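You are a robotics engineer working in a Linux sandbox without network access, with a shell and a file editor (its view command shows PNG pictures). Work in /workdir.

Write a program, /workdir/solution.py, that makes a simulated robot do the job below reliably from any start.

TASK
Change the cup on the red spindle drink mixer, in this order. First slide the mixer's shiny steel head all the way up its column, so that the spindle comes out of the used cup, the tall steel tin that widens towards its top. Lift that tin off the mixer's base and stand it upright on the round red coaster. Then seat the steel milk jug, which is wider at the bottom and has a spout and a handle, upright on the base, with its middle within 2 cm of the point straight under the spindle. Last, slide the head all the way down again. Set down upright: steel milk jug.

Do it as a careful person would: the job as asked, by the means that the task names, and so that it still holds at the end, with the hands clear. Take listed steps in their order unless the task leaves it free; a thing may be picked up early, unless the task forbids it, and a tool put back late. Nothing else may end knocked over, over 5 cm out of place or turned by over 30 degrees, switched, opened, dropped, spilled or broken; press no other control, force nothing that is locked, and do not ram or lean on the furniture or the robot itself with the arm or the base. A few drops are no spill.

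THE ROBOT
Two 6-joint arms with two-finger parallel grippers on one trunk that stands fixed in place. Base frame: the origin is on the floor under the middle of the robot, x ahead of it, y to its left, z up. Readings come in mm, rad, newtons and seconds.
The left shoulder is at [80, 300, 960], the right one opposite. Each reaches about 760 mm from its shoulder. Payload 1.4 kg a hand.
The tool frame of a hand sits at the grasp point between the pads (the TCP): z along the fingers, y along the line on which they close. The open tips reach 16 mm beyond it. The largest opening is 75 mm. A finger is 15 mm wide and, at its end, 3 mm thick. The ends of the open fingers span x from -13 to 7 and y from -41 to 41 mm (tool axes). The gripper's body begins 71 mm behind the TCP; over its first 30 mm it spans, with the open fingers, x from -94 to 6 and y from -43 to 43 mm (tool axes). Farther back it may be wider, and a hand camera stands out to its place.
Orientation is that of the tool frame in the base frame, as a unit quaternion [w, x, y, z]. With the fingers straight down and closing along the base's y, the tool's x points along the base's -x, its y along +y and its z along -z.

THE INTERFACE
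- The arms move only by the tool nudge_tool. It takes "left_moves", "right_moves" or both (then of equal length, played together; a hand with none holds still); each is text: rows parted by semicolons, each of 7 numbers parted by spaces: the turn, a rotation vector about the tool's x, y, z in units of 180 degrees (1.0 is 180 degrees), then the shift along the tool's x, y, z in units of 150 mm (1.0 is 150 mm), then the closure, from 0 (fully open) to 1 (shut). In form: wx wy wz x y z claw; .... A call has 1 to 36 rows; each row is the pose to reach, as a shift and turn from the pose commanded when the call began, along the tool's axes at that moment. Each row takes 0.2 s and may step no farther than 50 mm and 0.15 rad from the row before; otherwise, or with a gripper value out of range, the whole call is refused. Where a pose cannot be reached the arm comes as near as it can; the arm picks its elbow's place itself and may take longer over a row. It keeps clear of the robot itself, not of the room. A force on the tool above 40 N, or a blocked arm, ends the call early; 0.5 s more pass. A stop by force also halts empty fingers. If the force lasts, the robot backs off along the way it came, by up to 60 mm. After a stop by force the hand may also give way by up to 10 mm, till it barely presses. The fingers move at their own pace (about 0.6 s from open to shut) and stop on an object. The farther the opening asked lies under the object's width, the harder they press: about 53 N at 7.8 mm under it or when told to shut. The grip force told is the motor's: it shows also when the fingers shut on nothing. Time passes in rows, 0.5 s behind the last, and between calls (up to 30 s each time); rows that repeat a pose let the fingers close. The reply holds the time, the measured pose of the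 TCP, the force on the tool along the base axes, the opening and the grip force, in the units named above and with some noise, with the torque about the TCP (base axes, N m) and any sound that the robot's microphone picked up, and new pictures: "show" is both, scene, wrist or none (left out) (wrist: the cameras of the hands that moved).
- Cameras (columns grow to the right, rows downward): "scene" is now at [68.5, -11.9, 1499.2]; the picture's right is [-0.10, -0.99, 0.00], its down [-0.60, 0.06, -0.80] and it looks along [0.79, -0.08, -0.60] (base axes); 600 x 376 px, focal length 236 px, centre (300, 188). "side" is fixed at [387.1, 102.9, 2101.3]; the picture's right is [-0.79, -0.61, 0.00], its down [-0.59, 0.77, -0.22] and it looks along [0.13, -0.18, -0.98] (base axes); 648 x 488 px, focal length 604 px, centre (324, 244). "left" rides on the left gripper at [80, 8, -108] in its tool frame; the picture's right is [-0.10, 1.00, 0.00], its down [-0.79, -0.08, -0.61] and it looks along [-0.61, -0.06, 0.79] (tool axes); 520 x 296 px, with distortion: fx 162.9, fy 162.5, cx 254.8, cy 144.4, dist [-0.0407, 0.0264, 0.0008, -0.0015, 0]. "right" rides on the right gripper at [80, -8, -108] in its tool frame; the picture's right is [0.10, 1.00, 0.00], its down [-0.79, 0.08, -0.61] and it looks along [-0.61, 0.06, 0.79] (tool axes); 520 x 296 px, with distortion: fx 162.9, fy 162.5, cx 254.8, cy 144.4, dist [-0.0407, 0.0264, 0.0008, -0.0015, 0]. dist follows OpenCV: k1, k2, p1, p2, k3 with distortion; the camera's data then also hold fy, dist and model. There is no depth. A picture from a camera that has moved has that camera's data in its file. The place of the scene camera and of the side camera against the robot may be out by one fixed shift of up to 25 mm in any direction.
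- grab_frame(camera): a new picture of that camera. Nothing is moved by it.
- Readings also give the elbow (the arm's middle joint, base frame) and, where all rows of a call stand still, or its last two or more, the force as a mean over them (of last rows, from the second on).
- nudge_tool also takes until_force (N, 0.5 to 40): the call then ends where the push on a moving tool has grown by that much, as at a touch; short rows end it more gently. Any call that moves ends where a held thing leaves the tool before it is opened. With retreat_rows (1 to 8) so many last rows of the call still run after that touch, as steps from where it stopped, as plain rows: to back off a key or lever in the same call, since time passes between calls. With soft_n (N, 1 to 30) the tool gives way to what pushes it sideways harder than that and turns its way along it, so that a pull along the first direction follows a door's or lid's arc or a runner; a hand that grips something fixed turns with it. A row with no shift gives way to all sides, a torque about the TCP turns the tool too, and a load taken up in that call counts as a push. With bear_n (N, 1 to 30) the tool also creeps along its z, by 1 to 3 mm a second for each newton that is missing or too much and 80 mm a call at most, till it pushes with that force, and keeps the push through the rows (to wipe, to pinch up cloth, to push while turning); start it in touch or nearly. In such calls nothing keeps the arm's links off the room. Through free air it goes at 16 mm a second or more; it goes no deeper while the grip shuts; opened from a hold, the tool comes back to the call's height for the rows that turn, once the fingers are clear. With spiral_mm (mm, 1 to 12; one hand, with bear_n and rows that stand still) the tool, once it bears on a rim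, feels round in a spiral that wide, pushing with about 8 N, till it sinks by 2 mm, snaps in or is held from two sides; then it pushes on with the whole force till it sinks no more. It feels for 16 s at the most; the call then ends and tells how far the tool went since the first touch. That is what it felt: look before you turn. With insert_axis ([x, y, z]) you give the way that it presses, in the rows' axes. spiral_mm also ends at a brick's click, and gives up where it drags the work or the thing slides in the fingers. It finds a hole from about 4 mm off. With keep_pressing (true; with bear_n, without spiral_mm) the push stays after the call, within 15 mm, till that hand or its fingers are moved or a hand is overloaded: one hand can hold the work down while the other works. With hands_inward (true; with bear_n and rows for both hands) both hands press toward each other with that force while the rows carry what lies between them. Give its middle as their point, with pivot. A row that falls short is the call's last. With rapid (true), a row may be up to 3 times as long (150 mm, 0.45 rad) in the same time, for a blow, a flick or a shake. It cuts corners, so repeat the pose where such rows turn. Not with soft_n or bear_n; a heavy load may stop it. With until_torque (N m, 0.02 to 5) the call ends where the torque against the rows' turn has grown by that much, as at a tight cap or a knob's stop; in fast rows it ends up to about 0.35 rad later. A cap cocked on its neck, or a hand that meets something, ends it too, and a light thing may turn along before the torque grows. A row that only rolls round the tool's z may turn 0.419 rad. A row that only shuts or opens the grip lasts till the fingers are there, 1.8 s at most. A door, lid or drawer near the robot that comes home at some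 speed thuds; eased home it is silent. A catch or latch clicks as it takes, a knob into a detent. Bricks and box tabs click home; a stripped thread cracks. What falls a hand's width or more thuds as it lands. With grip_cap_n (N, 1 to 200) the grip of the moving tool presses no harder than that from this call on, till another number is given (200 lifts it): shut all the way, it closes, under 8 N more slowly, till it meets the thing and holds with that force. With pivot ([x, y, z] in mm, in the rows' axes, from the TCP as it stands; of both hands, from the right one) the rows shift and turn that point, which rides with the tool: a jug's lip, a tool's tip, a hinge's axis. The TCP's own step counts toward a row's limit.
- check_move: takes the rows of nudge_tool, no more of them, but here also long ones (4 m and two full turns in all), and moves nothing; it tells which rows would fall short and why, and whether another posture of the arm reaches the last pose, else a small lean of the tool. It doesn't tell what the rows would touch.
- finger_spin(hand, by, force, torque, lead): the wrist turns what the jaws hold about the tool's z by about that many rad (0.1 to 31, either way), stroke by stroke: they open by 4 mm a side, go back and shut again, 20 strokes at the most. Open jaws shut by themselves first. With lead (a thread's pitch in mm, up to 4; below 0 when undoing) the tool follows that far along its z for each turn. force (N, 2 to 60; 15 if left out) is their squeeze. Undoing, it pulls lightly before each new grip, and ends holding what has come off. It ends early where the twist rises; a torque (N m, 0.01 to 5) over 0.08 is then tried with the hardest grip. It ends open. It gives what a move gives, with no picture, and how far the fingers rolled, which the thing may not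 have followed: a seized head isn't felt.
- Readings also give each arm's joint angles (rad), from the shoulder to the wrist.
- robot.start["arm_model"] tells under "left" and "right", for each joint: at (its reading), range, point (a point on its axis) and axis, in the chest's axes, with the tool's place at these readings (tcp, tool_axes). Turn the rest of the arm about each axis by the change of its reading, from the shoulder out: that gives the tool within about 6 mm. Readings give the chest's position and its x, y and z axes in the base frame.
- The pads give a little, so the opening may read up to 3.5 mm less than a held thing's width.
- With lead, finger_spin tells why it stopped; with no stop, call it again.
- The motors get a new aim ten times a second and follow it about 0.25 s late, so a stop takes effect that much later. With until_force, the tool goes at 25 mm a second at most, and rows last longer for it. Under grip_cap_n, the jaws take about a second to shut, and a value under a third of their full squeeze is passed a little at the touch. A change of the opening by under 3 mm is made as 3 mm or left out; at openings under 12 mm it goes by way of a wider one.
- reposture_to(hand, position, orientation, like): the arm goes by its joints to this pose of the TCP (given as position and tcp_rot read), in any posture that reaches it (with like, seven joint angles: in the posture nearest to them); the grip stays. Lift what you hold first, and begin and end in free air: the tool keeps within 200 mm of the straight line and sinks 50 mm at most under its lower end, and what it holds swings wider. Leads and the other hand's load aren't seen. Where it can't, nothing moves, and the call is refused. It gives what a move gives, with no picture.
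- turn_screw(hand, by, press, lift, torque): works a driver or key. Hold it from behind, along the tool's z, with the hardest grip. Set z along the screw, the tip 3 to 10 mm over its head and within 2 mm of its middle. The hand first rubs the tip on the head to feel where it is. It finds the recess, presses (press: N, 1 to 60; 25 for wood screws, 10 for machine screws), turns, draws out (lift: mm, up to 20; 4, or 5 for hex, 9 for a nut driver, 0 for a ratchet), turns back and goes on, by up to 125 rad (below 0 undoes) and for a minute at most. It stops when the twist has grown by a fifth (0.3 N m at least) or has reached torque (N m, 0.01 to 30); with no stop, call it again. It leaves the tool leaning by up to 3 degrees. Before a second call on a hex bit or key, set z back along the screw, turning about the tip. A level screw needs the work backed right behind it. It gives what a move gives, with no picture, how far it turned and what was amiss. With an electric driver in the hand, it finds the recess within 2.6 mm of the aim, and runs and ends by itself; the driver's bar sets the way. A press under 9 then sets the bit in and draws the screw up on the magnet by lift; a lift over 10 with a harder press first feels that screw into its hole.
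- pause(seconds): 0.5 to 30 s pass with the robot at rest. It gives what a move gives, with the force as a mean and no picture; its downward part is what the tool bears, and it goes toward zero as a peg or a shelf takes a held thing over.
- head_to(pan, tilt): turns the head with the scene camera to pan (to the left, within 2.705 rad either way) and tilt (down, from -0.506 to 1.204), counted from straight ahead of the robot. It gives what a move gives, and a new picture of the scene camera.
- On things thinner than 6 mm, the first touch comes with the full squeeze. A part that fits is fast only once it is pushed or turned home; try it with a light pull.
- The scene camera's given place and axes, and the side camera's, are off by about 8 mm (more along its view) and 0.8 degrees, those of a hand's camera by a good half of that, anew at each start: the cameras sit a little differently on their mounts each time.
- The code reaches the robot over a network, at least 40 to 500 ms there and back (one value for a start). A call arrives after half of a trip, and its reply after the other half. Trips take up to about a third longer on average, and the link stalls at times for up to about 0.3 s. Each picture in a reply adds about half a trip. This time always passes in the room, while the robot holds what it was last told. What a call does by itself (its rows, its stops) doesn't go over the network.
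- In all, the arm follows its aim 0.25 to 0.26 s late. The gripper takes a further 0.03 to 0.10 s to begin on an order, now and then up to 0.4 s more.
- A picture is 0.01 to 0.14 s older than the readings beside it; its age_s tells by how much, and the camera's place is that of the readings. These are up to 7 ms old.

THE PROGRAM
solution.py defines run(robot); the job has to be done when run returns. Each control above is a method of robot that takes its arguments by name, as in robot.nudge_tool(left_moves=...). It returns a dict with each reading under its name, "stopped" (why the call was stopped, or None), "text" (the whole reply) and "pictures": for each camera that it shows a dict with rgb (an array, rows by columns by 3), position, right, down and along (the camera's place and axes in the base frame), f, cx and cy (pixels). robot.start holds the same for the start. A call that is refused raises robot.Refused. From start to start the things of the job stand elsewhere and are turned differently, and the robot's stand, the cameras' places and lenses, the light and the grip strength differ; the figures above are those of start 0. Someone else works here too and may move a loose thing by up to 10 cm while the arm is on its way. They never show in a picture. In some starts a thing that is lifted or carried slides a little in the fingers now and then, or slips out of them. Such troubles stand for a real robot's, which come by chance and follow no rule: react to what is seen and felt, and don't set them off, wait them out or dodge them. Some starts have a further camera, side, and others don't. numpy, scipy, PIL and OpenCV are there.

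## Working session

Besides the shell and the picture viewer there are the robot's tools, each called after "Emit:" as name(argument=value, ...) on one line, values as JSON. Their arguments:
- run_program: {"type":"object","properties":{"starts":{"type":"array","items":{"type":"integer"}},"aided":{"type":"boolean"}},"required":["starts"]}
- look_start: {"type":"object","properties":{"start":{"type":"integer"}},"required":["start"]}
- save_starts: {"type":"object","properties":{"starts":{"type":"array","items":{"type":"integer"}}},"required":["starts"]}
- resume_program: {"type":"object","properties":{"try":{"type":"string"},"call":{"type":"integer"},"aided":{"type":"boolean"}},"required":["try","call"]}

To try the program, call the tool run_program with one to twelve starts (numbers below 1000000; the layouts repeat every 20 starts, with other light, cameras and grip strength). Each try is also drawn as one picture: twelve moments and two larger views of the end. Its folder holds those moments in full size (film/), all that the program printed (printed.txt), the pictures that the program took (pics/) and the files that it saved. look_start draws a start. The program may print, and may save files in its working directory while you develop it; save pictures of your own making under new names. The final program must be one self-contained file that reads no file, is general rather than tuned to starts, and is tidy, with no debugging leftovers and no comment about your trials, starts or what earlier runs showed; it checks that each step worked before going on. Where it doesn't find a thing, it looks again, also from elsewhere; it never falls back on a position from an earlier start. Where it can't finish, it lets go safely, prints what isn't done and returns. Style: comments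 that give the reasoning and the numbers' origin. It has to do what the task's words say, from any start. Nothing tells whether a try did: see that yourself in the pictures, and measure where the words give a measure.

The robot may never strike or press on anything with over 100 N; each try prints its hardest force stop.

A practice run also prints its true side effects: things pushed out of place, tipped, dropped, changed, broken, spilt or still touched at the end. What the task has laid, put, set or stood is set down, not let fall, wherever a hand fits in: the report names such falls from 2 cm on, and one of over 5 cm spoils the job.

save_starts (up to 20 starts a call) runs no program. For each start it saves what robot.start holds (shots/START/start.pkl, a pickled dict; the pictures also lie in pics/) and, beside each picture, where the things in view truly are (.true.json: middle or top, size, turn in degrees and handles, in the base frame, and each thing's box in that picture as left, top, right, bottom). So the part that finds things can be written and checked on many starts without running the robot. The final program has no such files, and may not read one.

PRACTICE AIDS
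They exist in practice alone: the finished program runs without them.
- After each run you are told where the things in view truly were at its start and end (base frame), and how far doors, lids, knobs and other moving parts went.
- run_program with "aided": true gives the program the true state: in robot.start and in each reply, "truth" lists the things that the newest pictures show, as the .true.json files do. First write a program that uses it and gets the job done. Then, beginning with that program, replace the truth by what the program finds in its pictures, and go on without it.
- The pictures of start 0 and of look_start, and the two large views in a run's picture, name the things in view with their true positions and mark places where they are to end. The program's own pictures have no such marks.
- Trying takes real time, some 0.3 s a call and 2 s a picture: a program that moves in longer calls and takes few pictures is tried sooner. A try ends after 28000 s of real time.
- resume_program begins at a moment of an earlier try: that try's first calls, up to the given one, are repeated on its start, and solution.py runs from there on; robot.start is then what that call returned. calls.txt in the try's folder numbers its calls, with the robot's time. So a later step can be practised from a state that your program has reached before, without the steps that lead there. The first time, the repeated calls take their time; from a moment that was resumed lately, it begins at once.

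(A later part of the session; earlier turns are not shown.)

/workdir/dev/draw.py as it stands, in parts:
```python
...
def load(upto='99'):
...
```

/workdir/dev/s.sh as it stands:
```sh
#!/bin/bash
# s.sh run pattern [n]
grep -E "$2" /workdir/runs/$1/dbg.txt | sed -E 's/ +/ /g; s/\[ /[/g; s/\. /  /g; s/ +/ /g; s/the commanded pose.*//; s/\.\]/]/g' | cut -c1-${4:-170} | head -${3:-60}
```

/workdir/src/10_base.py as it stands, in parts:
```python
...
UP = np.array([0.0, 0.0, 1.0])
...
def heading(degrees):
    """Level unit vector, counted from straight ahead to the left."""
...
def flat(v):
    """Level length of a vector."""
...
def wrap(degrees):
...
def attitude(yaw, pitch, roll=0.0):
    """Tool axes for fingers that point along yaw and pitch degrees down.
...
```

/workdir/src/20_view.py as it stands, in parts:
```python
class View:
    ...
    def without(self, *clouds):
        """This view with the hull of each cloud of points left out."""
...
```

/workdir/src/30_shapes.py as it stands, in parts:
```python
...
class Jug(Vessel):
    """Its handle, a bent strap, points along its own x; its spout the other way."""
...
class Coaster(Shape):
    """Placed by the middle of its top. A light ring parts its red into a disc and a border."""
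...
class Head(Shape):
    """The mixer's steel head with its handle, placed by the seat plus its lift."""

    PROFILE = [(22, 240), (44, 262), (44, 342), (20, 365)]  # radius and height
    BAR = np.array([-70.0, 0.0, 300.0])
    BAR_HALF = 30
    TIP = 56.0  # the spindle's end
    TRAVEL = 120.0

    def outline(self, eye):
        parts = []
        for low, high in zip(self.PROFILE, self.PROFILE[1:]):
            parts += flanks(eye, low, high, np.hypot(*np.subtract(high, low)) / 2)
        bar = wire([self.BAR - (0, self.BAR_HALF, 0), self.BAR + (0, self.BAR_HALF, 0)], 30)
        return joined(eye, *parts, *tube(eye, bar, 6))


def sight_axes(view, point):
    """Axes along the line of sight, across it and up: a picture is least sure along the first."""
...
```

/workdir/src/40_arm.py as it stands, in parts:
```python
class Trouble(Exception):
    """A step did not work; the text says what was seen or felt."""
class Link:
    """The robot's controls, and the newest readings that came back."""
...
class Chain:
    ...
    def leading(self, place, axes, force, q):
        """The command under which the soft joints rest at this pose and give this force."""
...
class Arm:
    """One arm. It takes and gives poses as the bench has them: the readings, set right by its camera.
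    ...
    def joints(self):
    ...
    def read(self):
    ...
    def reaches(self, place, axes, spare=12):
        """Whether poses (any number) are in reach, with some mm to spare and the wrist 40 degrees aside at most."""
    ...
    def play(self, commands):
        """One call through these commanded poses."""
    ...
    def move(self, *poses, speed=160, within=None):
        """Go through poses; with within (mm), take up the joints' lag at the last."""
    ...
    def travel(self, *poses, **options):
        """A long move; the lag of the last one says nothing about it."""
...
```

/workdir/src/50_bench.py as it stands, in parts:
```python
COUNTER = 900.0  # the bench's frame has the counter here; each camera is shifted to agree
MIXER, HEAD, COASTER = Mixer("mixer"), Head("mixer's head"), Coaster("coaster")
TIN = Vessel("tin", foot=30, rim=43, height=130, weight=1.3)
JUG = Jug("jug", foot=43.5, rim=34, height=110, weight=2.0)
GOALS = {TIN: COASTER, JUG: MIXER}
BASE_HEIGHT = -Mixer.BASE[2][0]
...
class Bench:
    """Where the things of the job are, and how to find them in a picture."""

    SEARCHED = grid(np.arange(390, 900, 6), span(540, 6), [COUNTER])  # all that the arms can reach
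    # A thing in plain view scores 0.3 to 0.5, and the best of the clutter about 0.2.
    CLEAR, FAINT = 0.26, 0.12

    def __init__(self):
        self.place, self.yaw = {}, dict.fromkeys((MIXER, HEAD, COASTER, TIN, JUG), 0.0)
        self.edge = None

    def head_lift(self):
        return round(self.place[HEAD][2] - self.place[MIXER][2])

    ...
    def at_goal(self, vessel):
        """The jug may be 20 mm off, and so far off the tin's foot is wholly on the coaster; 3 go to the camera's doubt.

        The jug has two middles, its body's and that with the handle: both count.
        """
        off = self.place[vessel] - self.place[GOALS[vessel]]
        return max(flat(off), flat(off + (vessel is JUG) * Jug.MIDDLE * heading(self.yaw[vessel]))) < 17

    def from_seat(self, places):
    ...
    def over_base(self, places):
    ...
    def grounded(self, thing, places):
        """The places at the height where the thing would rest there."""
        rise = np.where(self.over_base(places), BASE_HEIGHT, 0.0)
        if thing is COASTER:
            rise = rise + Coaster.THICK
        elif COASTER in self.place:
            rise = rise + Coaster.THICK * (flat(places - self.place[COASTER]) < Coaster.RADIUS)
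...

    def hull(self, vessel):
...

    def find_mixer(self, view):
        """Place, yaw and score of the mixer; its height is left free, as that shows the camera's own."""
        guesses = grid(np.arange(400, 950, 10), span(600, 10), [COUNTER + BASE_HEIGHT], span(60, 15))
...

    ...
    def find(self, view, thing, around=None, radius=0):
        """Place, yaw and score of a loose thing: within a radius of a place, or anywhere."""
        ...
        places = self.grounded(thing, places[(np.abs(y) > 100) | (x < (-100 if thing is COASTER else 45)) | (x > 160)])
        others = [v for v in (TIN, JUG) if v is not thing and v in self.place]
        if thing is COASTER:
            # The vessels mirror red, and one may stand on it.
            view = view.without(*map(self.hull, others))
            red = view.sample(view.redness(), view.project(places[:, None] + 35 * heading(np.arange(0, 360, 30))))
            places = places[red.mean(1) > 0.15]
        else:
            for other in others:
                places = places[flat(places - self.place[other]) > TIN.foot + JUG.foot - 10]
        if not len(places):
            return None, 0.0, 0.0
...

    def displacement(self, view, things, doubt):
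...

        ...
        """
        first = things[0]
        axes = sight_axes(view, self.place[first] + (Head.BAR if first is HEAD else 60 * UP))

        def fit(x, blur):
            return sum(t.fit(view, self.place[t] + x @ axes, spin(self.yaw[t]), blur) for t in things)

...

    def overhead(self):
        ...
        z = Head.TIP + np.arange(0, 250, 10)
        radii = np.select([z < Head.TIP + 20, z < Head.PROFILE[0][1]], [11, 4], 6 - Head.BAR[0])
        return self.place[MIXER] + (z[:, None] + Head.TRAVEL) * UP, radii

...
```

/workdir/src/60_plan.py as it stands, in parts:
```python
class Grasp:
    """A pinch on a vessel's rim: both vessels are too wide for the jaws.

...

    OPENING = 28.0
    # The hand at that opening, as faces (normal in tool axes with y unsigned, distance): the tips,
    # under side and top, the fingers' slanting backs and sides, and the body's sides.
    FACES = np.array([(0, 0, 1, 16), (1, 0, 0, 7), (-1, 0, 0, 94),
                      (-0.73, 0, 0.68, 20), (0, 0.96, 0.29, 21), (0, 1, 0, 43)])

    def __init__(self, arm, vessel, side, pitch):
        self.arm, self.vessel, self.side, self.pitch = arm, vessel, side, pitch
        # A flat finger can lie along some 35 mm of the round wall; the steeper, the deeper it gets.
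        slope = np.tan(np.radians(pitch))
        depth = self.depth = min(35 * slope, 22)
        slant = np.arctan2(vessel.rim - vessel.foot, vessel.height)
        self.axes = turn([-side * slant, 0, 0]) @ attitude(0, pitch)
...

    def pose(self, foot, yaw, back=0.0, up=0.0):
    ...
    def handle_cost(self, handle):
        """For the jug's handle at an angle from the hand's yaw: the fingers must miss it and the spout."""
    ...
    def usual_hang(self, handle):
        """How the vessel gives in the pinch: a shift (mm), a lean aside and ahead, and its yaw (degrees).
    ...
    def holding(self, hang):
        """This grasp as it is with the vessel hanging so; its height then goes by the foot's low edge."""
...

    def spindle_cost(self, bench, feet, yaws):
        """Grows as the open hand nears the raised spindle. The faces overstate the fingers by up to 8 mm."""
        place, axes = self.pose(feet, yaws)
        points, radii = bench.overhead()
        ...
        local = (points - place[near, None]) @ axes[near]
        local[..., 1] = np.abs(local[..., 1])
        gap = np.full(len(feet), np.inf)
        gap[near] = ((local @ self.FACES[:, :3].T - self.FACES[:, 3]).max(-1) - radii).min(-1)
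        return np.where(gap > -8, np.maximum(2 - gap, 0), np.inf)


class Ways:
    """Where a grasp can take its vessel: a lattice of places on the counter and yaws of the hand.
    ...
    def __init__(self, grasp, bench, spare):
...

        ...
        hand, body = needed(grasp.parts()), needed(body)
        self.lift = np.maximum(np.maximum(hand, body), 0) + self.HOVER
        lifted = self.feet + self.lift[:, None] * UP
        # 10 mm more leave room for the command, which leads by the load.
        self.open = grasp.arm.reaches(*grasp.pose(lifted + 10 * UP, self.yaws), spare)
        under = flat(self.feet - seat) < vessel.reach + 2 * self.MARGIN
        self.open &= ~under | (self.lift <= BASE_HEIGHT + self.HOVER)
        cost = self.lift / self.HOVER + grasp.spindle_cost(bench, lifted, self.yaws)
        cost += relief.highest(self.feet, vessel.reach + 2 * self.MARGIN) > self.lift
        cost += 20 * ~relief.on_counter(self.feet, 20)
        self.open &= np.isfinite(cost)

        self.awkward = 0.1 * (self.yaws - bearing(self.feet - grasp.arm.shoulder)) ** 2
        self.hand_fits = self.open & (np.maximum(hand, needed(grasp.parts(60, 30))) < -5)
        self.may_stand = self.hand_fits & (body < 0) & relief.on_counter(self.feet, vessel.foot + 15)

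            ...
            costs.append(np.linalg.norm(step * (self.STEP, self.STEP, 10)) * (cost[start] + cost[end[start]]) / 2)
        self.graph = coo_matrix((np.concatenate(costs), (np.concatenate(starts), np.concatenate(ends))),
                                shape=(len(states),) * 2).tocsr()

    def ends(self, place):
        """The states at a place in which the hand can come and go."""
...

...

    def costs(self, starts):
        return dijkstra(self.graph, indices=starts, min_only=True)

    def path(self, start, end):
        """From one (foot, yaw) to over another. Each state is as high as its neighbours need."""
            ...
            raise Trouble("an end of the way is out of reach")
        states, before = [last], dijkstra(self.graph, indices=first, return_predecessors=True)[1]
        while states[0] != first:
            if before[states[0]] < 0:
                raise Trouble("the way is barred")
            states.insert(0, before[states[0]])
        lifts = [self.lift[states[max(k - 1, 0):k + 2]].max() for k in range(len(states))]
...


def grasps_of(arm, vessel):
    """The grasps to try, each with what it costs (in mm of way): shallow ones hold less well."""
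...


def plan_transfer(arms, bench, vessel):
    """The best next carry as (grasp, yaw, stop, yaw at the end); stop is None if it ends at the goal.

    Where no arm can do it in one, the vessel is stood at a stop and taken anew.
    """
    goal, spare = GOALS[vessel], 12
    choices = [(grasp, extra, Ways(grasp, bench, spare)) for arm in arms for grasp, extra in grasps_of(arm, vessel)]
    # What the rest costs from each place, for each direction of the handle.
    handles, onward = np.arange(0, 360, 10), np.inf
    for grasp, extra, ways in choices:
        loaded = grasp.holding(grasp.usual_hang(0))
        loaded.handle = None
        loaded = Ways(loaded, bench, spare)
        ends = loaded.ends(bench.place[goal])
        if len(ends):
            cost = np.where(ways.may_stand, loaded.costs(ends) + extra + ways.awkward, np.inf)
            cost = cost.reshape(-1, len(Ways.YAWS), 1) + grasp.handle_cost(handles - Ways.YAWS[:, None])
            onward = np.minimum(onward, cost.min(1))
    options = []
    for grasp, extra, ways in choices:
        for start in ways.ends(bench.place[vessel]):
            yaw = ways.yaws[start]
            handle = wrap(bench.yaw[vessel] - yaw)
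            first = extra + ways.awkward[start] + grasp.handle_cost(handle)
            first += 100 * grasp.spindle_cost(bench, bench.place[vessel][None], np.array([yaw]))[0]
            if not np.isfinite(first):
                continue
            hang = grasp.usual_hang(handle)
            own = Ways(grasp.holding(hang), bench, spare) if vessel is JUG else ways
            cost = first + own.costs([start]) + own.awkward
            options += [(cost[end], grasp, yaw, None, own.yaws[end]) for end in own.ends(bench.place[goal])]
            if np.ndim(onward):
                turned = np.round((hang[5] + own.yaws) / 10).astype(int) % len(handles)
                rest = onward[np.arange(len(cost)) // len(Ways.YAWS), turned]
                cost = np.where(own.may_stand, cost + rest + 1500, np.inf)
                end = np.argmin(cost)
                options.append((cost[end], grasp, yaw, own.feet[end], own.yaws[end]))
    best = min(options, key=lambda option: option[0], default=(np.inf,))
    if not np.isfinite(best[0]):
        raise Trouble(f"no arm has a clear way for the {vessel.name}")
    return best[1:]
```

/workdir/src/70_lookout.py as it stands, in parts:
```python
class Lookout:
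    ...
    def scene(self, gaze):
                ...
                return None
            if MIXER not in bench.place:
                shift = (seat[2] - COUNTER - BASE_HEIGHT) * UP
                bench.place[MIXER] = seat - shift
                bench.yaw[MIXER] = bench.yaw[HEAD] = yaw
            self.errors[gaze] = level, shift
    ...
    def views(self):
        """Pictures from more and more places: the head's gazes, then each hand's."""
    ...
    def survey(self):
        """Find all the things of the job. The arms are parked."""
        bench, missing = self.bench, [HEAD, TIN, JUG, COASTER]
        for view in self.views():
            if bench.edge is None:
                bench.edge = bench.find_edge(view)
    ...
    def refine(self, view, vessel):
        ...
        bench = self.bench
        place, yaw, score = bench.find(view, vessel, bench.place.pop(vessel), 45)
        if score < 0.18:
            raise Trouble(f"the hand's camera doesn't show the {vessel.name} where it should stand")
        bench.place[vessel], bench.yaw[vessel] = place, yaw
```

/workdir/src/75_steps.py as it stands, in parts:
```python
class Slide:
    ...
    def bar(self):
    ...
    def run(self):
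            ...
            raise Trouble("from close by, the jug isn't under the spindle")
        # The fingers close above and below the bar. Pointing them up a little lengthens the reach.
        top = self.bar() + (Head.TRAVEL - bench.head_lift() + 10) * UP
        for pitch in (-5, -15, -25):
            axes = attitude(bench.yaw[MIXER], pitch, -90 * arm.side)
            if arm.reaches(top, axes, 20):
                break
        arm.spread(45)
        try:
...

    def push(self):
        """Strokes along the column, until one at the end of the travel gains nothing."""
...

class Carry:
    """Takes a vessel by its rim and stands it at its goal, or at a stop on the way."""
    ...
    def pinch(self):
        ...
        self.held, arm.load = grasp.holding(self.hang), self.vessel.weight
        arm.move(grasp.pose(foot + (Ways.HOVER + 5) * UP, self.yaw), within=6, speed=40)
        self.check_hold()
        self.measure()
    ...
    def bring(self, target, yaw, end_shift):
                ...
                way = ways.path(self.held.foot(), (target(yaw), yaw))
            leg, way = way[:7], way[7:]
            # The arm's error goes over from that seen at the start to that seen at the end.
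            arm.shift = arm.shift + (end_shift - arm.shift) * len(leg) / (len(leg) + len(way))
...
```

```bash
cd /workdir; cp -r src dev/src_ctx5; python3 - <<'EOF'
import re
def sub(f,a,b,n=1):
    s=open(f).read()
    assert s.count(a)>=1,(f,a)
    assert n==0 or s.count(a)==n,(f,a,s.count(a))
    open(f,'w').write(s.replace(a,b))
# 1 spindle
sub('src/30_shapes.py',"    TIP = 56.0  # the spindle's end\n","    TIP, AGITATOR = 46.0, 13.0  # the spindle's end: its height and its radius\n")
sub('src/50_bench.py',"np.select([z < Head.TIP + 20, z < Head.PROFILE[0][1]], [11, 4], 6 - Head.BAR[0])","np.select([z < Head.TIP + 25, z < Head.PROFILE[0][1]], [Head.AGITATOR, 4], 6 - Head.BAR[0])")
sub('src/50_bench.py','''        """The jug may be 20 mm off, and so far off the tin's foot is wholly on the coaster; 3 go to the camera's doubt.

        The jug has two middles, its body's and that with the handle: both count.
        """
        off = self.place[vessel] - self.place[GOALS[vessel]]
        return max(flat(off), flat(off + (vessel is JUG) * Jug.MIDDLE * heading(self.yaw[vessel]))) < 17
''','''        """The tin has to stand wholly on the coaster. The jug may be 20 mm off, less 3 for the camera's doubt.

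        The jug has two middles, its body's and that with the handle: both count.
        """
        off = self.place[vessel] - self.place[GOALS[vessel]]
        if vessel is TIN:
            return flat(off) < Coaster.RADIUS - TIN.foot
        return max(flat(off), flat(off + Jug.MIDDLE * heading(self.yaw[JUG]))) < 17
''')
sub('src/50_bench.py','''    # A thing in plain view scores 0.3 to 0.5, and the best of the clutter about 0.2.
    CLEAR, FAINT = 0.26, 0.12
''','''    # A thing in plain view scores 0.3 to 0.5, the best of the clutter about 0.2, a given empty place under 0.1.
    CLEAR, LIKELY, FAINT = 0.26, 0.18, 0.12
''')
sub('src/50_bench.py','''        others = [v for v in (TIN, JUG) if v is not thing and v in self.place]
        if thing is COASTER:
            # The vessels mirror red, and one may stand on it.
            view = view.without(*map(self.hull, others))
''','''        if thing is COASTER:
            view = self.without_vessels(view)
''')
sub('src/50_bench.py','''            for other in others:
                places = places[flat(places - self.place[other]) > TIN.foot + JUG.foot - 10]
''','''            other = TIN if thing is JUG else JUG
            if other in self.place:
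                places = places[flat(places - self.place[other]) > TIN.foot + JUG.foot - 10]
''')
sub('src/50_bench.py','''    def find_mixer(self, view):
''','''    def without_vessels(self, view):
        """To look for the coaster in: the vessels mirror its red, and one may stand on it."""
        return view.without(*[self.hull(vessel) for vessel in (TIN, JUG) if vessel in self.place])

    def find_mixer(self, view):
''')
sub('src/50_bench.py','''        axes = sight_axes(view, self.place[first] + (Head.BAR if first is HEAD else 60 * UP))
''','''        axes = sight_axes(view, self.place[first] + (Head.BAR if first is HEAD else 60 * UP))
        if first is COASTER:
            view = self.without_vessels(view)
''')
# 2 slide
sub('src/75_steps.py','''        # The fingers close above and below the bar. Pointing them up a little lengthens the reach.
        top = self.bar() + (Head.TRAVEL - bench.head_lift() + 10) * UP
        for pitch in (-5, -15, -25):
            axes = attitude(bench.yaw[MIXER], pitch, -90 * arm.side)
            if arm.reaches(top, axes, 20):
                break
''','''        # The fingers close above and below the bar. Pointing them up a little lengthens the reach,
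        # of which some is needed for the command: it leads by 80 mm while the head is pushed up.
        top = self.bar() + (Head.TRAVEL - bench.head_lift() + 80) * UP
        for pitch in (-5, -15):
            axes = attitude(bench.yaw[MIXER], pitch, -90 * arm.side)
            if arm.reaches(top, axes):
                break
''')
s=open('src/75_steps.py').read()
a=s.index("    def push(self):"); b=s.index("class Carry:")
s=s[:a]+'''    def left(self):
        lift = self.bench.head_lift()
        return Head.TRAVEL - lift if self.up else lift

    def push(self):
        """Strokes along the column, until the head is felt at the end of its travel."""
        arm, bench = self.arm, self.bench
        way, stops = 1 if self.up else -1, 0
        # The head moves at about 17 N upwards and 4 N downwards: friction, and its own weight.
        force = 18 if self.up else -6
        (origin, axes), joints, lift = arm.read(), arm.joints(), bench.head_lift()

        def pushing(z, share):
            return arm.chain.leading(origin * (1, 1, 0) + z * UP, axes, share * force * UP, joints)

        for _ in range(14):
            z, left = arm.read()[0][2], self.left()
            # It jumps ahead by 10 to 17 mm as it breaks free, so the strokes are that much short of the end.
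            stroke = way * np.clip(left - 12, np.clip(left + 6, 6, 12), 50)
            # A lead that bent the soft wrist would tip the mixer, so each command is that for a plain force.
            rows = [pushing(z, share) for share in np.sin(np.linspace(0, np.pi / 2, 15)[1:])]
            rows += [pushing(z + part * stroke, 1) for part in np.minimum(np.arange(1, 16) / 14, 1)]
            rows += [pushing(z + stroke, share) for share in np.linspace(1, 0, 8)[1:]]
            stopped = False
            try:
                arm.play(rows)
            except Trouble:
                # Against the end stop, push and friction together can pass the arm's force limit.
                # The arm then backs off and takes the head along, so another stroke has to follow.
                stopped, stops = True, stops + 1
                if left > 25 or stops > 2:
                    raise
            now = arm.read()[0][2]
            bench.place[HEAD] = bench.place[MIXER] + (lift + now - origin[2]) * UP
            if self.left() <= (2 if stops else -2):
                return
            if way * (now - z) < 1.5 and not stopped:
                if left <= self.NEAR:
                    return
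                force += 2 * way
                if abs(force) > (26 if self.up else 14):
                    break
        raise Trouble(f"the mixer's head stopped {bench.head_lift():.0f} mm up its column")


'''+s[b:]
open('src/75_steps.py','w').write(s)
# 3 grasp
sub('src/60_plan.py','''        # A flat finger can lie along some 35 mm of the round wall; the steeper, the deeper it gets.
        slope = np.tan(np.radians(pitch))
        depth = self.depth = min(35 * slope, 22)
''','''        self.risk = self.RISKS[pitch]
        self.cost = 900 * (self.risk - 1) + 60 * (side != arm.side)  # like all costs, in mm of way
        # A flat finger can lie along as much of the round wall as bulges by 4.6 mm; the steeper, the deeper it gets.
        slope = np.tan(np.radians(pitch))
        depth = self.depth = min(np.sqrt(8 * 4.6 * vessel.rim) * slope, 26)
''')
sub('src/60_plan.py','''    OPENING = 28.0
''','''    OPENING = 28.0
    # For each pitch of the fingers, how readily the pinch lets go: shallow ones reach farther, but hold less wall.
    RISKS = {45: 1.0, 35: 1.05, 25: 1.2, 20: 2.0, 17: 4.0}
''')
sub('src/60_plan.py','''        self.lift = np.maximum(np.maximum(hand, body), 0) + self.HOVER
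''','''        under = flat(self.feet - seat) < vessel.reach + Head.AGITATOR + self.MARGIN + 1.5 * self.STEP
        self.lift = np.maximum(np.maximum(hand, body), 0) + np.where(under, self.low_hover(vessel), self.HOVER)
''')
sub('src/60_plan.py','''        under = flat(self.feet - seat) < vessel.reach + 2 * self.MARGIN
        self.open &= ~under | (self.lift <= BASE_HEIGHT + self.HOVER)
''','''        self.open &= ~under | (self.lift <= BASE_HEIGHT + self.low_hover(vessel) + 1)
''')
sub('src/60_plan.py','''        self.open &= np.isfinite(cost)

''','''        self.open &= np.isfinite(cost)
        cost *= grasp.risk

''')
s=open('src/60_plan.py').read()
a=s.index("        self.graph = coo_matrix("); b=s.index("    def ends(self, place):")
s=s[:a]+'''        self.edges = [np.concatenate(part) for part in (costs, starts, ends)]

    @staticmethod
    def low_hover(vessel):
        """Under the raised spindle: a third of the gap between it and the rim."""
        return (Head.TIP + Head.TRAVEL - vessel.height) / 3

'''+s[b:]
a=s.index("    def costs(self, starts):"); b=s.index("    def path(self, start, end):")
s=s[:a]+'''    def costs(self, starts, before=0.0):
        """The least cost to each state from any of the starts, with what was spent before them; and the state it comes from."""
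        n = len(self.feet)  # one more node, from which all starts are reached
        entries = np.broadcast_to(before + 1, len(starts)), np.full(len(starts), n), starts
        costs, *nodes = map(np.concatenate, zip(self.edges, entries))
        costs, previous = dijkstra(coo_matrix((costs, nodes), shape=(n + 1, n + 1)), indices=n, return_predecessors=True)
        return costs[:n], previous

'''+s[b:]
s=s.replace("states, before = [last], dijkstra(self.graph, indices=first, return_predecessors=True)[1]","states, previous = [last], self.costs([first])[1]").replace("if before[states[0]] < 0:","if previous[states[0]] < 0:").replace("states.insert(0, before[states[0]])","states.insert(0, previous[states[0]])")
a=s.index("def grasps_of(arm, vessel):")
s=s[:a]+'''def plan_transfer(arms, bench, vessel):
    """The best next carry as (grasp, yaw, stop, yaw at the end); stop is None if it ends at the goal.

    Where no arm can do it well in one, the vessel is stood at a stop or two and taken anew.
    """
    goal, spare, stop_cost, yaws = bench.place[GOALS[vessel]], 12, 1500, len(Ways.YAWS)
    choices = []
    for grasp in [Grasp(arm, vessel, side, pitch) for arm in arms for side in (1, -1) for pitch in Grasp.RISKS]:
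        loaded = grasp.holding(grasp.usual_hang(0))
        loaded.handle = None
        ways = Ways(grasp, bench, spare)
        choices.append((grasp, ways, Ways(loaded, bench, spare) if vessel is JUG else ways))
    # What the rest costs from a stop at each place, for each direction of the handle: in one carry, then in two.
    handles = np.arange(0, 360, 10)
    onward = np.full((len(ways.feet) // yaws, len(handles)), np.inf)
    for _ in range(2):
        rest = onward.min(1).repeat(yaws)
        for grasp, ways, loaded in choices:
            after = np.where(ways.may_stand, rest + ways.awkward, np.inf)
            after[loaded.ends(goal)] = 0
            ends = np.flatnonzero(np.isfinite(after))
            cost = loaded.costs(ends, after[ends])[0] + stop_cost + grasp.cost + ways.awkward
            cost = np.where(ways.may_stand, cost, np.inf).reshape(-1, yaws, 1)
            onward = np.minimum(onward, (cost + grasp.handle_cost(handles - Ways.YAWS[:, None])).min(1))
    options = []
    for grasp, ways, _ in choices:
        for start in ways.ends(bench.place[vessel]):
            yaw = ways.yaws[start]
            handle = wrap(bench.yaw[vessel] - yaw)
            first = grasp.cost + ways.awkward[start] + grasp.handle_cost(handle)
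            first += 100 * grasp.spindle_cost(bench, bench.place[vessel][None], np.array([yaw]))[0]
            if not np.isfinite(first):
                continue
            hang = grasp.usual_hang(handle)
            own = Ways(grasp.holding(hang), bench, spare) if vessel is JUG else ways
            cost = own.costs([start], first)[0] + own.awkward
            options += [(cost[end], grasp, yaw, None, own.yaws[end]) for end in own.ends(goal)]
            turned = np.round((hang[5] + own.yaws) / 10).astype(int) % len(handles)
            cost = np.where(own.may_stand, cost + onward[np.arange(len(cost)) // yaws, turned], np.inf)
            end = np.argmin(cost)
            options.append((cost[end], grasp, yaw, own.feet[end], own.yaws[end]))
    best = min(options, key=lambda option: option[0], default=(np.inf,))
    if not np.isfinite(best[0]):
        raise Trouble(f"no arm has a clear way for the {vessel.name}")
    return best[1:]
'''
open('src/60_plan.py','w').write(s)
sub('src/75_steps.py',"        arm.move(grasp.pose(foot + (Ways.HOVER + 5) * UP, self.yaw), within=6, speed=40)\n",
"        lift = Ways.low_hover(self.vessel) + 3 if self.bench.over_base(foot) else Ways.HOVER + 5\n        arm.move(grasp.pose(foot + lift * UP, self.yaw), within=6, speed=40)\n")
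sub('src/75_steps.py',"            leg, way = way[:7], way[7:]\n","""            # A leg ends where the vessel is low again.
            count = next((n for n in range(7, len(way)) if way[n - 1][0][2] < COUNTER + 60), len(way))
            leg, way = way[:count], way[count:]
""")
# 4 detection
sub('src/70_lookout.py','''        bench, missing = self.bench, [HEAD, TIN, JUG, COASTER]
        for view in self.views():
''','''        bench, missing, seen = self.bench, [HEAD, TIN, JUG, COASTER], []
        for view in self.views():
            seen.append(view)
''')
sub('src/70_lookout.py','''        if MIXER not in bench.place:
            missing = [MIXER]
        raise Trouble("no picture shows the " + " or the ".join(thing.name for thing in missing))
''','''        if not seen or HEAD in missing:
            raise Trouble("no picture shows the mixer with its head")
        # Where no picture shows a thing clearly, the best of them has to do; a closer look comes before any grasp.
        for thing in missing:
            place, yaw, score = max((bench.find(view, thing) for view in seen), key=lambda found: found[2])
            if score < Bench.LIKELY:
                raise Trouble(f"no picture shows the {thing.name}")
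            bench.place[thing], bench.yaw[thing] = place, yaw
''')
sub('src/70_lookout.py','''        place, yaw, score = bench.find(view, vessel, bench.place.pop(vessel), 45)
        if score < 0.18:
''','''        expected = bench.place.pop(vessel)
        place, yaw, score = bench.find(view, vessel, expected, 45)
        if score < Bench.FAINT or (score < Bench.LIKELY and flat(place - expected) > self.MOVED):
''')
EOF
dev/build.sh; sed -n 1,30p dev/draw.py; time python3 dev/t2.py
```

```text
import sys,glob,pickle
sys.path.insert(0,'/workdir/dev')
from cam import row,col,save,pose
def load(upto='99'):
    g={}
    exec(compile(''.join(open(f).read() for f in sorted(glob.glob('/workdir/src/*.py')) if f.split('/')[-1][:2]<=upto),'sol','exec'),g); return g
import numpy as np, cv2
np.set_printoptions(precision=1,suppress=True,linewidth=200)
def dots(v,Ps,sc=3,pad=15,flip=None,box=None):
    if not isinstance(Ps,list): Ps=[Ps]
    uv=np.concatenate([v.project(P.reshape(-1,3)) for P in Ps]); H,W=v.rgb.shape[:2]
    l,t=np.clip(uv.min(0)-pad,0,[W-20,H-20]).astype(int); r,b=np.clip(uv.max(0)+pad,[l+20,t+20],[W,H]).astype(int)
    if box: l,t,r,b=box
    im=cv2.resize(v.rgb[t:b,l:r],None,fx=sc,fy=sc,interpolation=cv2.INTER_CUBIC)
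    im=(255*(im/255.)**0.75).astype(np.uint8)
    for P,c in zip(Ps,[(0,255,0),(0,255,255),(255,0,255),(255,255,0),(0,0,255)]*3):
        for u in (v.project(P.reshape(-1,3))+0.5-[l,t])*sc-0.5: cv2.circle(im,tuple(np.round(u*16).astype(int)),16,c,-1,cv2.LINE_AA,4)
    if flip is None: flip=v.dist.any()
    return im[::-1,::-1].copy() if flip else im
0 M[ 670. -140.] J[518.  72.] C[617. 191.] | tin r-1 p25 10>20 [535. -80.] n10 h40 3s | tin l+1 p25 -30>-10  n21 h59 3s | jug r-1 p20 40>10  n16 h40 15s
1 M[ 670. -190.] J[515.  51.] C[673. 238.] | tin r-1 p25 10>20 [595. -55.] n11 h40 3s | tin l-1 p25 -30>-10  n21 h130 3s | jug r-1 p20 30>0  n18 h40 16s
2 M[ 620. -190.] J[535.  13.] C[493. 143.] | tin r-1 p25 10>40  n28 h130 3s | jug r-1 p20 30>0  n16 h40 14s
3 M[ 670. -240.] J[578.  44.] C[535. 252.] | tin r-1 p25 10>20 [ 520. -105.] n11 h40 4s | tin l+1 p35 -40>-10  n25 h130 3s | jug r-1 p20 30>0  n21 h40 14s
4 M[ 670. -190.] J[515.  86.] C[549. 314.] | tin r-1 p25 10>20 [625. -40.] n12 h40 2s | tin l-1 p25 -30>0  n26 h61 3s | jug r-1 p20 30>0  n20 h40 13s
5 M[ 670. -190.] J[587. 101.] C[541. 278.] | tin r-1 p25 10>20 [535. -85.] n10 h40 3s | tin l+1 p35 -40>0  n25 h130 3s | jug r-1 p20 30>0  n21 h40 13s
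6 M[ 670. -190.] J[548.  10.] C[558. 318.] | tin r-1 p25 10>40 [520. 155.] n30 h130 3s | tin l+1 p45 -20>0  n12 h25 3s | jug r-1 p20 30>0  n15 h40 13s
7 M[ 670. -190.] J[599.  88.] C[596. 265.] | tin r-1 p25 10>20 [550. -70.] n10 h40 2s | tin l+1 p35 -40>-10  n23 h130 3s | jug r-1 p20 30>0  n21 h40 12s
8 M[ 670. -140.] J[604.  46.] C[625. 294.] | tin r-1 p25 10>30 [520. -50.] n11 h40 2s | tin l+1 p45 -20>10  n24 h85 3s | jug r-1 p20 30>0  n14 h40 11s
9 M[ 670. -240.] J[561. -35.] C[664. 266.] | tin r-1 p25 10>40 [520. 105.] n29 h130 3s | tin l+1 p35 -20>0  n12 h25 3s | jug r-1 p20 30>0  n16 h40 12s
10 M[ 670. -290.] J[ 585. -137.] C[578. 238.] | tin r-1 p25 0>30 [520. -20.] n26 h130 2s | tin l+1 p45 -30>-10  n18 h25 3s | jug r-1 p20 20>-10  n12 h40 13s
11 M[ 720. -240.] J[554. -65.] C[708. 167.] | tin r-1 p25 -10>20 [585.  75.] n23 h130 2s | tin l+1 p25 -20>-10  n9 h25 3s | jug r-1 p20 30>0  n14 h40 14s
12 M[ 620. -190.] J[531. -28.] C[472. 216.] | tin r-1 p25 10>50  n35 h130 3s | jug r-1 p20 30>0  n13 h40 15s
13 M[ 670. -290.] J[625. -43.] C[535. 203.] | tin r-1 p25 0>40 [520.  40.] n24 h40 3s | tin l+1 p45 -30>-10  n12 h25 4s | jug r-1 p20 20>-10  n18 h40 13s
14 M[ 720. -190.] J[568.  67.] C[607. 223.] | tin r-1 p20 10>20 [585. -85.] n10 h40 3s | tin l+1 p25 -30>-10  n22 h130 3s | jug r-1 p20 30>0  n19 h40 13s
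15 M[ 670. -190.] J[599.  71.] C[550. 237.] | tin r-1 p25 10>20 [535. -85.] n10 h40 3s | tin l+1 p35 -40>-10  n22 h130 3s | jug r-1 p20 30>0  n19 h40 12s
16 M[ 720. -240.] J[603.  11.] C[588. 240.] | tin r-1 p25 -10>20 [ 570. -120.] n11 h40 3s | tin l-1 p25 -40>-10  n25 h130 4s | jug r-1 p20 30>0  n19 h40 13s
17 M[ 620. -190.] J[585. -30.] C[518. 156.] | tin r-1 p25 10>40  n28 h40 3s | jug r-1 p20 30>0  n13 h40 13s
18 M[ 720. -240.] J[608. -14.] C[681. 168.] | tin r+1 p25 20>40 [570. 105.] n27 h130 3s | tin l+1 p25 -20>-10  n8 h25 3s | jug r-1 p20 30>0  n17 h40 12s
19 M[ 670. -190.] J[606.  95.] C[522. 323.] | tin r-1 p25 10>30 [520. -40.] n12 h40 4s | tin l+1 p45 -30>0  n25 h40 4s | jug r-1 p20 30>0  n21 h40 11s
real	6m12.461s
user	6m1.681s
sys	0m10.693s
```

```bash
cd /workdir; python3 dev/f2.py 016 | cut -c1-170 | head -40; cat > dev/t3.py <<'EOF'
from draw import *
g=load('60'); globals().update({k:v for k,v in g.items() if not k.startswith('__')})
S=pickle.load(open(f'shots/0/start.pkl','rb'))
class R: start=S
link=Link(R); arm=Arm(link,'right')
b=Bench(); b.place={MIXER:np.array([670,-190,920.])}
for v in (TIN,JUG):
  for p in Grasp.RISKS:
    gr=Grasp(arm,v,-1,p)
    print(v.name,p,'depth %.1f'%gr.depth,gr.offset,[np.round(gr.spindle_cost(b,(b.place[MIXER]+l*UP)[None],np.array([0.]))[0],1) for l in (0,6,12,19,25)])
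EOF
python3 dev/t3.py
```

```text
60 88 l 216.9 [ 680.  101. 1040.] op 5.8 F 53 tin [657.  68. 975.] t3 y-13 -> 218.3 [ 676.  104. 1053.] op 4.6 F 53 tin [656.  68. 986.] t5 y-10 
60 122 r 302.6 [ 527.   59. 1033.] op 8.5 F 53 jug [536.  71. 955.] t0 y-2 -> 304.9 [ 530.   60. 1054.] op 5.3 F 53 jug [549.  78. 976.] t10 y-12 
61 42 r 110.3 [ 681. -228. 1039.] op 10.2 F 56 tin [ 669. -191.  986.] t2 y4 -> 112.4 [ 679. -228. 1069.] op 7.1 F 56 tin [ 681. -188. 1015.] t10 y-7 
62 94 r 210.0 [ 539.  -18. 1028.] op 6.6 F 51 jug [550.  10. 957.] t3 y4 -> 212.0 [ 534.  -20. 1031.] op 5.5 F 51 jug [547.   5. 956.] t1 y0 
63 41 r 110.7 [ 680. -280. 1038.] op 7.2 F 52 tin [ 668. -242.  986.] t2 y5 -> 112.8 [ 677. -280. 1051.] op 6.1 F 52 tin [ 672. -241.  996.] t4 y-1 
64 44 r 100.9 [ 676. -225. 1057.] op 9.0 F 51 tin [ 670. -191.  986.] t1 y1 -> 102.7 [ 672. -227. 1082.] op 7.2 F 51 tin [ 674. -190. 1008.] t4 y-6 
64 129 r 258.9 [ 527.   69. 1020.] op 9.6 F 51 jug [531.  87. 956.] t1 y1 -> 260.9 [ 526.   67. 1033.] op 6.7 F 51 jug [536.  88. 966.] t6 y-5 
66 159 r 322.9 [ 558.  -18. 1016.] op 7.5 F 56 jug [563.   8. 956.] t1 y4 -> 325.0 [ 554.  -21. 1024.] op 5.5 F 56 jug [563.   5. 961.] t2 y-2 
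66 161 r 326.3 [ 555.  -19. 1027.] op 5.5 F 56 jug [564.   7. 964.] t3 y-1 -> 328.2 [ 560.  -16. 1057.] op 0.0 F 43 jug [574.  -6. 955.] t0 y-7 STOP
67 151 r 347.5 [ 606.   76. 1031.] op 9.0 F 59 jug [617.  92. 957.] t3 y-2 -> 349.9 [ 605.   75. 1048.] op 6.7 F 59 jug [622.  94. 973.] t7 y-6 
68 81 l 181.5 [ 511.  119. 1045.] op 4.4 F 60 tin [485.  84. 985.] t2 y-5 -> 185.5 [ 532.  227. 1041.] op 3.2 F 60 tin [528. 185. 980.] t8 y20 
68 115 l 238.8 [ 641.  337. 1025.] op 6.4 F 60 tin [640. 298. 971.] t2 y40 -> 241.3 [ 645.  341. 1058.] op 0.0 F 46 tin [647. 150. 938.] t82 y-166 STOP
68 45 r 116.8 [ 585. -169. 1065.] op 6.0 F 60 tin [ 578. -128. 1005.] t2 y0 -> 120.5 [ 538. -109. 1066.] op 0.0 F 45 tin [ 541. -112.  965.] t0 y2 STOP
69 102 l 229.6 [ 590.  182. 1060.] op 7.6 F 52 tin [578. 150. 985.] t1 y39 -> 234.4 [ 629.  271. 1065.] op 6.2 F 52 tin [636. 230. 990.] t5 y61 
69 137 r 305.8 [ 565.  -62. 1028.] op 7.6 F 52 jug [575. -37. 957.] t2 y5 -> 307.9 [ 562.  -66. 1031.] op 5.7 F 52 jug [574. -42. 957.] t2 y-1 
70 127 l 263.0 [ 614.  266. 1019.] op 9.2 F 57 tin [606. 228. 972.] t5 y76 -> 264.9 [ 612.  266. 1043.] op 7.8 F 57 tin [608. 227. 995.] t8 y81 
70 159 r 328.7 [ 591. -167. 1018.] op 5.9 F 57 jug [ 600. -137.  956.] t1 y4 -> 330.8 [ 593. -167. 1034.] op 4.8 F 57 jug [ 611. -136.  971.] t7 y-2 
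71 46 r 123.6 [ 626. -132. 1057.] op 3.2 F 52 tin [ 641. -157. 1015.] t2 y8 -> 126.7 [ 628. -109. 1156.] op 0.0 F 40 tin [ 629. -121.  965.] t0 y-12 STOP
71 89 r 211.2 [ 602.   -6. 1143.] op 4.8 F 52 tin [ 611.  -30. 1092.] t1 y-14 -> 216.8 [ 600.   99. 1041.] op 1.9 F 52 tin [617.  94. 990.] t4 y4 
tin 45 depth 26.0 [  0.9 -39.2 118.8] [np.float64(5.3), np.float64(5.7), np.float64(9.9), np.float64(inf), np.float64(inf)]
tin 35 depth 26.0 [  2.1 -39.  117.2] [np.float64(3.4), np.float64(3.0), np.float64(2.6), np.float64(2.1), np.float64(1.7)]
tin 25 depth 18.5 [  0.9 -39.2 122.7] [np.float64(0.0), np.float64(0.0), np.float64(0.0), np.float64(0.0), np.float64(0.0)]
tin 20 depth 14.5 [ -0.1 -39.3 125.6] [np.float64(0.0), np.float64(0.0), np.float64(0.0), np.float64(0.0), np.float64(0.0)]
tin 17 depth 12.2 [ -0.6 -39.3 127.3] [np.float64(0.0), np.float64(0.0), np.float64(0.0), np.float64(0.0), np.float64(0.0)]
jug 45 depth 26.0 [  0.9 -29.8  98.8] [np.float64(inf), np.float64(inf), np.float64(inf), np.float64(inf), np.float64(inf)]
jug 35 depth 24.8 [  1.6 -29.9  98.5] [np.float64(inf), np.float64(inf), np.float64(inf), np.float64(inf), np.float64(inf)]
jug 25 depth 16.5 [ -0.6 -29.7 104.8] [np.float64(inf), np.float64(inf), np.float64(inf), np.float64(inf), np.float64(inf)]
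jug 20 depth 12.9 [ -1.5 -29.7 107.3] [np.float64(5.9), np.float64(8.7), np.float64(inf), np.float64(inf), np.float64(inf)]
jug 17 depth 10.8 [ -2.  -29.7 108.6] [np.float64(3.4), np.float64(6.4), np.float64(9.4), np.float64(inf), np.float64(inf)]
```

```bash
cd /workdir; grep -h 'PLAN jug' runs/016_start*/dbg.txt | cut -c10-80 | awk '{print $4,$5,$6,$7,$8,$9}' | sort | uniq -c; ls runs/016_start62 runs/016_start62/film; dev/s.sh 016_start62 'jug|HANG|AIM|let_go|check_hold' 80 | tail -22
```

```text
      3 -1 25 -10.0 None 0.0 
      5 -1 25 0.0 None 0.0 
      1 -1 25 10.0 None 0.0 
      3 -1 25 20.0 None -10.0 
      3 -1 25 30.0 None -10.0 
      8 -1 25 30.0 None 0.0 
      2 -1 25 40.0 None -10.0 
      3 -1 25 40.0 None 0.0 
runs/016_start62:
calls.txt
dbg.txt
ev.pkl
film
film.png
log.pkl
pics
printed.txt
solution.py

runs/016_start62/film:
00_0s.png
01_24s.png
02_50s.png
03_77s.png
04_98s.png
05_121s.png
06_139s.png
07_166s.png
08_204s.png
09_231s.png
10_269s.png
11_315s.png
195.8 84 disp ['jug'] [0.5 -1.5 0.8] 0.37
198.4 86 disp ['jug'] [-0.9 -0.1 -0.1] 0.30
215.4 98 check_hold foot [541.8 17.2 919.1] op 5.5 trim [1.3 2.1 12 ] T[537 8.3 911 ] tilt 4 yaw -1.0
215.4 99 HANG [3.5 1.2 -7 2.2 -8 -31 ] bend [-2.2 5.1 2.1] handle -2 T[537 8.3 911 ] tilt 4 yaw -1.0
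222.3 100 check_hold foot [606.4 -68.2 942.2] op 5.5 trim [1.3 2.1 12 ] T[588.3 -75.8 939 ] tilt 3 yaw -31.0
227.2 103 check_hold foot [603.5 -174.4 939.1] op 5.5 trim [-0.9 0.4 4.4] T[585.1 -180 938 ] tilt 4 yaw -30.0
230.3 105 check_hold foot [611.8 -185.3 944.9] op 5.5 trim [-0.9 0.4 4.4] T[589.7 -191.7 941 ] tilt 5 yaw -40.0
231.4 107 HANG [2 2.2 -8 3 -7.5 -33 ] bend [-1.5 5.4 1.3] handle -43 T[589.7 -191.7 941 ] tilt 5 yaw -40.0
238.3 111 check_hold foot [615.2 -184.2 933.2] op 5.5 trim [3.6 1 0 ] T[597.7 -190.7 932 ] tilt 5 yaw -40.0
238.3 111 AIM [613.3 -185.6 920 ] true goal [620 -190 920]
239.3 112 check_hold foot [616 -183.6 933.5] op 5.5 trim [3.6 1 0 ] T[597.7 -190.7 932 ] tilt 5 yaw -40.0
240.3 113 check_hold foot [616 -184.2 927.9] op 5.5 trim [3.6 1 0 ] T[597.7 -190.7 927 ] tilt 5 yaw -40.0
241.3 114 check_hold foot [615.7 -184 922.1] op 5.5 trim [3.6 1 0 ] T[597.7 -190.7 921 ] tilt 5 yaw -40.0
242.3 115 check_hold foot [617.1 -183.4 919.7] op 5.5 trim [3.6 1 0 ] T[598.7 -190.7 918 ] tilt 5 yaw -40.0
243.3 116 check_hold foot [621.2 -182.3 920.4] op 5.5 trim [3.6 1 0 ] T[601.7 -189.7 918 ] tilt 6 yaw -40.0
248.5 119 let_go foot [562.3 -173.1 961.2] op 27.7 trim [0 0 0] T[606.5 -191.9 920 ] tilt 0 yaw -44.0
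250.3 121 find jug 45 [618.8 -180.1 920 ] yaw -47 0.38 err [14.3 1.1 0 ] T[606.5 -191.9 920 ] tilt 0 yaw -44.0
255.6 124 find jug 0 [603 -180.5 920 ] yaw -43 0.33 err [-1.5 0.7 0 ] T[606.5 -191.9 920 ] tilt 0 yaw -44.0
255.6 124 SURVEY frame [-2 10.6 0 ] yaw -1.0 lift 120 tin [501.7 162.1] e[5.7 1.4] jug [603 -180.5] e[-1.5 0.7] coaster [490.5 152.5] e[-0.5 -1.1] jugyaw -43
259.8 126 find jug 45 [604.5 -180 920 ] yaw -45 0.38 err [-0 1.2 0 ] T[606.5 -191.9 920 ] tilt 0 yaw -44.0
314.6 143 SURVEY frame [-2 10.6 0 ] yaw -1.0 lift 0 tin [501.7 162.1] e[5.7 1.4] jug [604.5 -180 ] e[-0 1.2] coaster [490.5 152.5] e[-0.5 -1.1] jugyaw -45
314.6 143 END tin [5 7] jug axis [-13.5 -1.9] box [-2 -13] worst 13.6 head -0.0 cpu 55
```

```bash
cd /workdir; python3 - <<'EOF'
s=open('src/60_plan.py').read()
s=s.replace("The faces overstate the fingers by up to 8 mm.","The faces overstate the tapering fingers by up to 12 mm.").replace("np.where(gap > -8, np.maximum(2 - gap, 0), np.inf)","np.where(gap > -12, np.maximum(-gap, 0), np.inf)")
open('src/60_plan.py','w').write(s)
EOF
sed -i 's/np.round(gr.spindle_cost(\(.*\))\[0\],1)/float(np.round(gr.spindle_cost(\1)[0],1))/' dev/t3.py; python3 dev/t3.py; python3 dev/view.py /tmp/a.png 1 2 runs/016_start62/film/09_231s.png runs/016_start62/film/05_121s.png
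```

```text
tin 45 depth 26.0 [  0.9 -39.2 118.8] [3.3, 3.7, 7.9, inf, inf]
tin 35 depth 26.0 [  2.1 -39.  117.2] [1.4, 1.0, 0.6, 0.1, 0.0]
tin 25 depth 18.5 [  0.9 -39.2 122.7] [0.0, 0.0, 0.0, 0.0, 0.0]
tin 20 depth 14.5 [ -0.1 -39.3 125.6] [0.0, 0.0, 0.0, 0.0, 0.0]
tin 17 depth 12.2 [ -0.6 -39.3 127.3] [0.0, 0.0, 0.0, 0.0, 0.0]
jug 45 depth 26.0 [  0.9 -29.8  98.8] [inf, inf, inf, inf, inf]
jug 35 depth 24.8 [  1.6 -29.9  98.5] [inf, inf, inf, inf, inf]
jug 25 depth 16.5 [ -0.6 -29.7 104.8] [8.7, 10.9, inf, inf, inf]
jug 20 depth 12.9 [ -1.5 -29.7 107.3] [3.9, 6.7, 9.4, inf, 11.6]
jug 17 depth 10.8 [ -2.  -29.7 108.6] [1.4, 4.4, 7.4, 10.9, 10.7]
```

View /tmp/a.png

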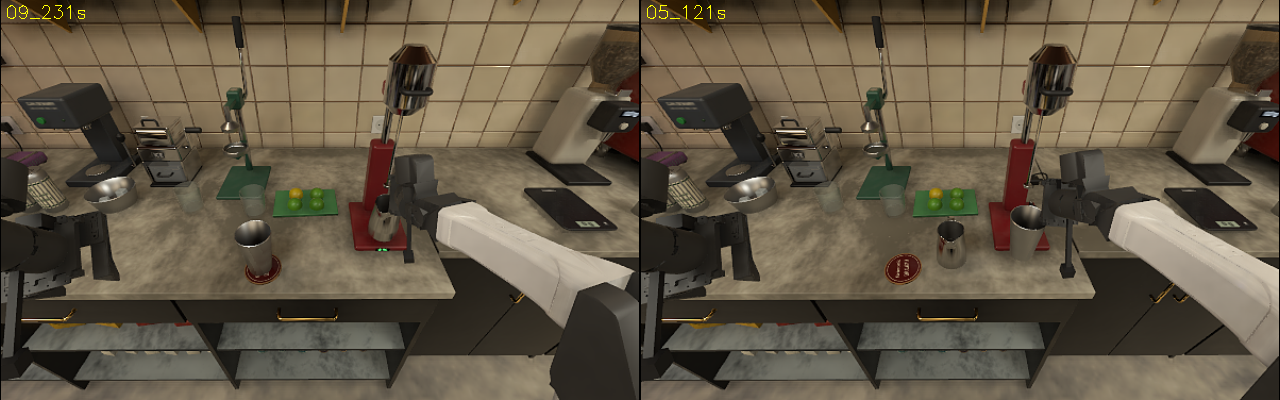

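```bash
cd /workdir; python3 - <<'EOF'
def sub(f,a,b,n=1):
    s=open(f).read()
    assert s.count(a)==n,(f,a,s.count(a))
    open(f,'w').write(s.replace(a,b))
f='src/60_plan.py'
sub(f,'''    def spindle_cost(self, bench, feet, yaws):
        """Grows as the open hand nears the raised spindle. The faces overstate the tapering fingers by up to 12 mm."""
''','''    def spindle_cost(self, bench, feet, yaws, opening):
        """Grows as the hand nears the raised spindle. The faces overstate the tapering fingers by up to 12 mm."""
''')
sub(f,"        local[..., 1] = np.abs(local[..., 1])\n","        local[..., 1] = np.abs(local[..., 1]) - opening / 2\n")
sub(f,'''    # The hand at that opening, as faces (normal in tool axes with y unsigned, distance): the tips,
    # under side and top, the fingers' slanting backs and sides, and the body's sides.
''','''    # The shut hand, as faces (normal in tool axes with y unsigned, distance): the tips,
    # under side and top, the fingers' slanting backs and sides, and the body's sides.
''')
sub(f,"(0, 0.96, 0.29, 21), (0, 1, 0, 43)])","(0, 0.96, 0.29, 7.5), (0, 1, 0, 35)])")
sub(f,"grasp.spindle_cost(bench, lifted, self.yaws)","grasp.spindle_cost(bench, lifted, self.yaws, 6)")
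sub(f,'''        self.hand_fits = self.open & (np.maximum''','''        self.awkward += 50 * grasp.spindle_cost(bench, bench.grounded(vessel, self.feet), self.yaws, Grasp.OPENING)
        self.hand_fits = self.open & np.isfinite(self.awkward) & (np.maximum''')
sub(f,'''            first += 100 * grasp.spindle_cost(bench, bench.place[vessel][None], np.array([yaw]))[0]
''','''            first += 50 * grasp.spindle_cost(bench, bench.place[vessel][None], np.array([yaw]), Grasp.OPENING)[0]
''')
EOF
cat > dev/t3.py <<'EOF'
from draw import *
g=load('60'); globals().update({k:v for k,v in g.items() if not k.startswith('__')})
S=pickle.load(open(f'shots/0/start.pkl','rb'))
class R: start=S
link=Link(R); arm=Arm(link,'right')
b=Bench(); b.place={MIXER:np.array([670,-190,920.])}
for v in (TIN,JUG):
  for p in Grasp.RISKS:
    gr=Grasp(arm,v,-1,p)
    print(v.name,p,'depth %.1f'%gr.depth,[float(np.round(gr.spindle_cost(b,(b.place[MIXER]+l*UP)[None],np.array([0.]),o)[0],1)) for l,o in ((0,28),(0,6),(6,6),(12,6),(19,6),(25,6))])
EOF
python3 dev/t3.py; python3 dev/t2.py 0 1 3 11 14 18 & sleep 1; wait
```

```text
tin 45 depth 26.0 [3.2, 0.0, 3.7, 7.9, inf, inf]
tin 35 depth 26.0 [1.3, 0.0, 0.0, 0.0, 0.0, 0.0]
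tin 25 depth 18.5 [0.0, 0.0, 0.0, 0.0, 0.0, 0.0]
tin 20 depth 14.5 [0.0, 0.0, 0.0, 0.0, 0.0, 0.0]
tin 17 depth 12.2 [0.0, 0.0, 0.0, 0.0, 0.0, 0.0]
jug 45 depth 26.0 [inf, inf, inf, inf, inf, inf]
jug 35 depth 24.8 [inf, inf, inf, inf, inf, 11.1]
jug 25 depth 16.5 [8.7, 7.6, 7.2, 7.2, 7.8, 6.6]
jug 20 depth 12.9 [3.9, 3.9, 4.4, 4.8, 3.9, 4.6]
jug 17 depth 10.8 [1.4, 1.4, 3.3, 2.4, 2.8, 3.4]
0 M[ 670. -140.] J[518.  72.] C[617. 191.] | tin r-1 p25 20>20 [535. -80.] n10 h40 4s | tin l+1 p25 -30>-10  n21 h59 3s | jug r-1 p25 40>10  n15 h40 18s
1 M[ 670. -190.] J[515.  51.] C[673. 238.] | tin r-1 p35 0>20 [580. -40.] n11 h40 3s | tin l-1 p25 -30>-10  n20 h130 3s | jug r-1 p25 30>0  n17 h40 19s
3 M[ 670. -240.] J[578.  44.] C[535. 252.] | tin r-1 p35 0>20 [ 520. -105.] n11 h40 3s | tin l+1 p35 -40>-10  n25 h130 3s | jug r-1 p25 30>0  n20 h40 17s
11 M[ 720. -240.] J[554. -65.] C[708. 167.] | tin r-1 p25 -10>20 [585.  75.] n22 h130 3s | tin l+1 p25 -20>-10  n9 h25 3s | jug r-1 p25 30>0  n13 h40 17s
14 M[ 720. -190.] J[568.  67.] C[607. 223.] | tin r-1 p20 10>20 [585. -85.] n10 h40 3s | tin l+1 p25 -30>-10  n22 h130 4s | jug r-1 p25 30>0  n18 h40 16s
18 M[ 720. -240.] J[608. -14.] C[681. 168.] | tin r+1 p25 20>40 [570. 105.] n27 h130 3s | tin l+1 p25 -20>-10  n8 h25 4s | jug r-1 p25 30>0  n16 h40 13s
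```

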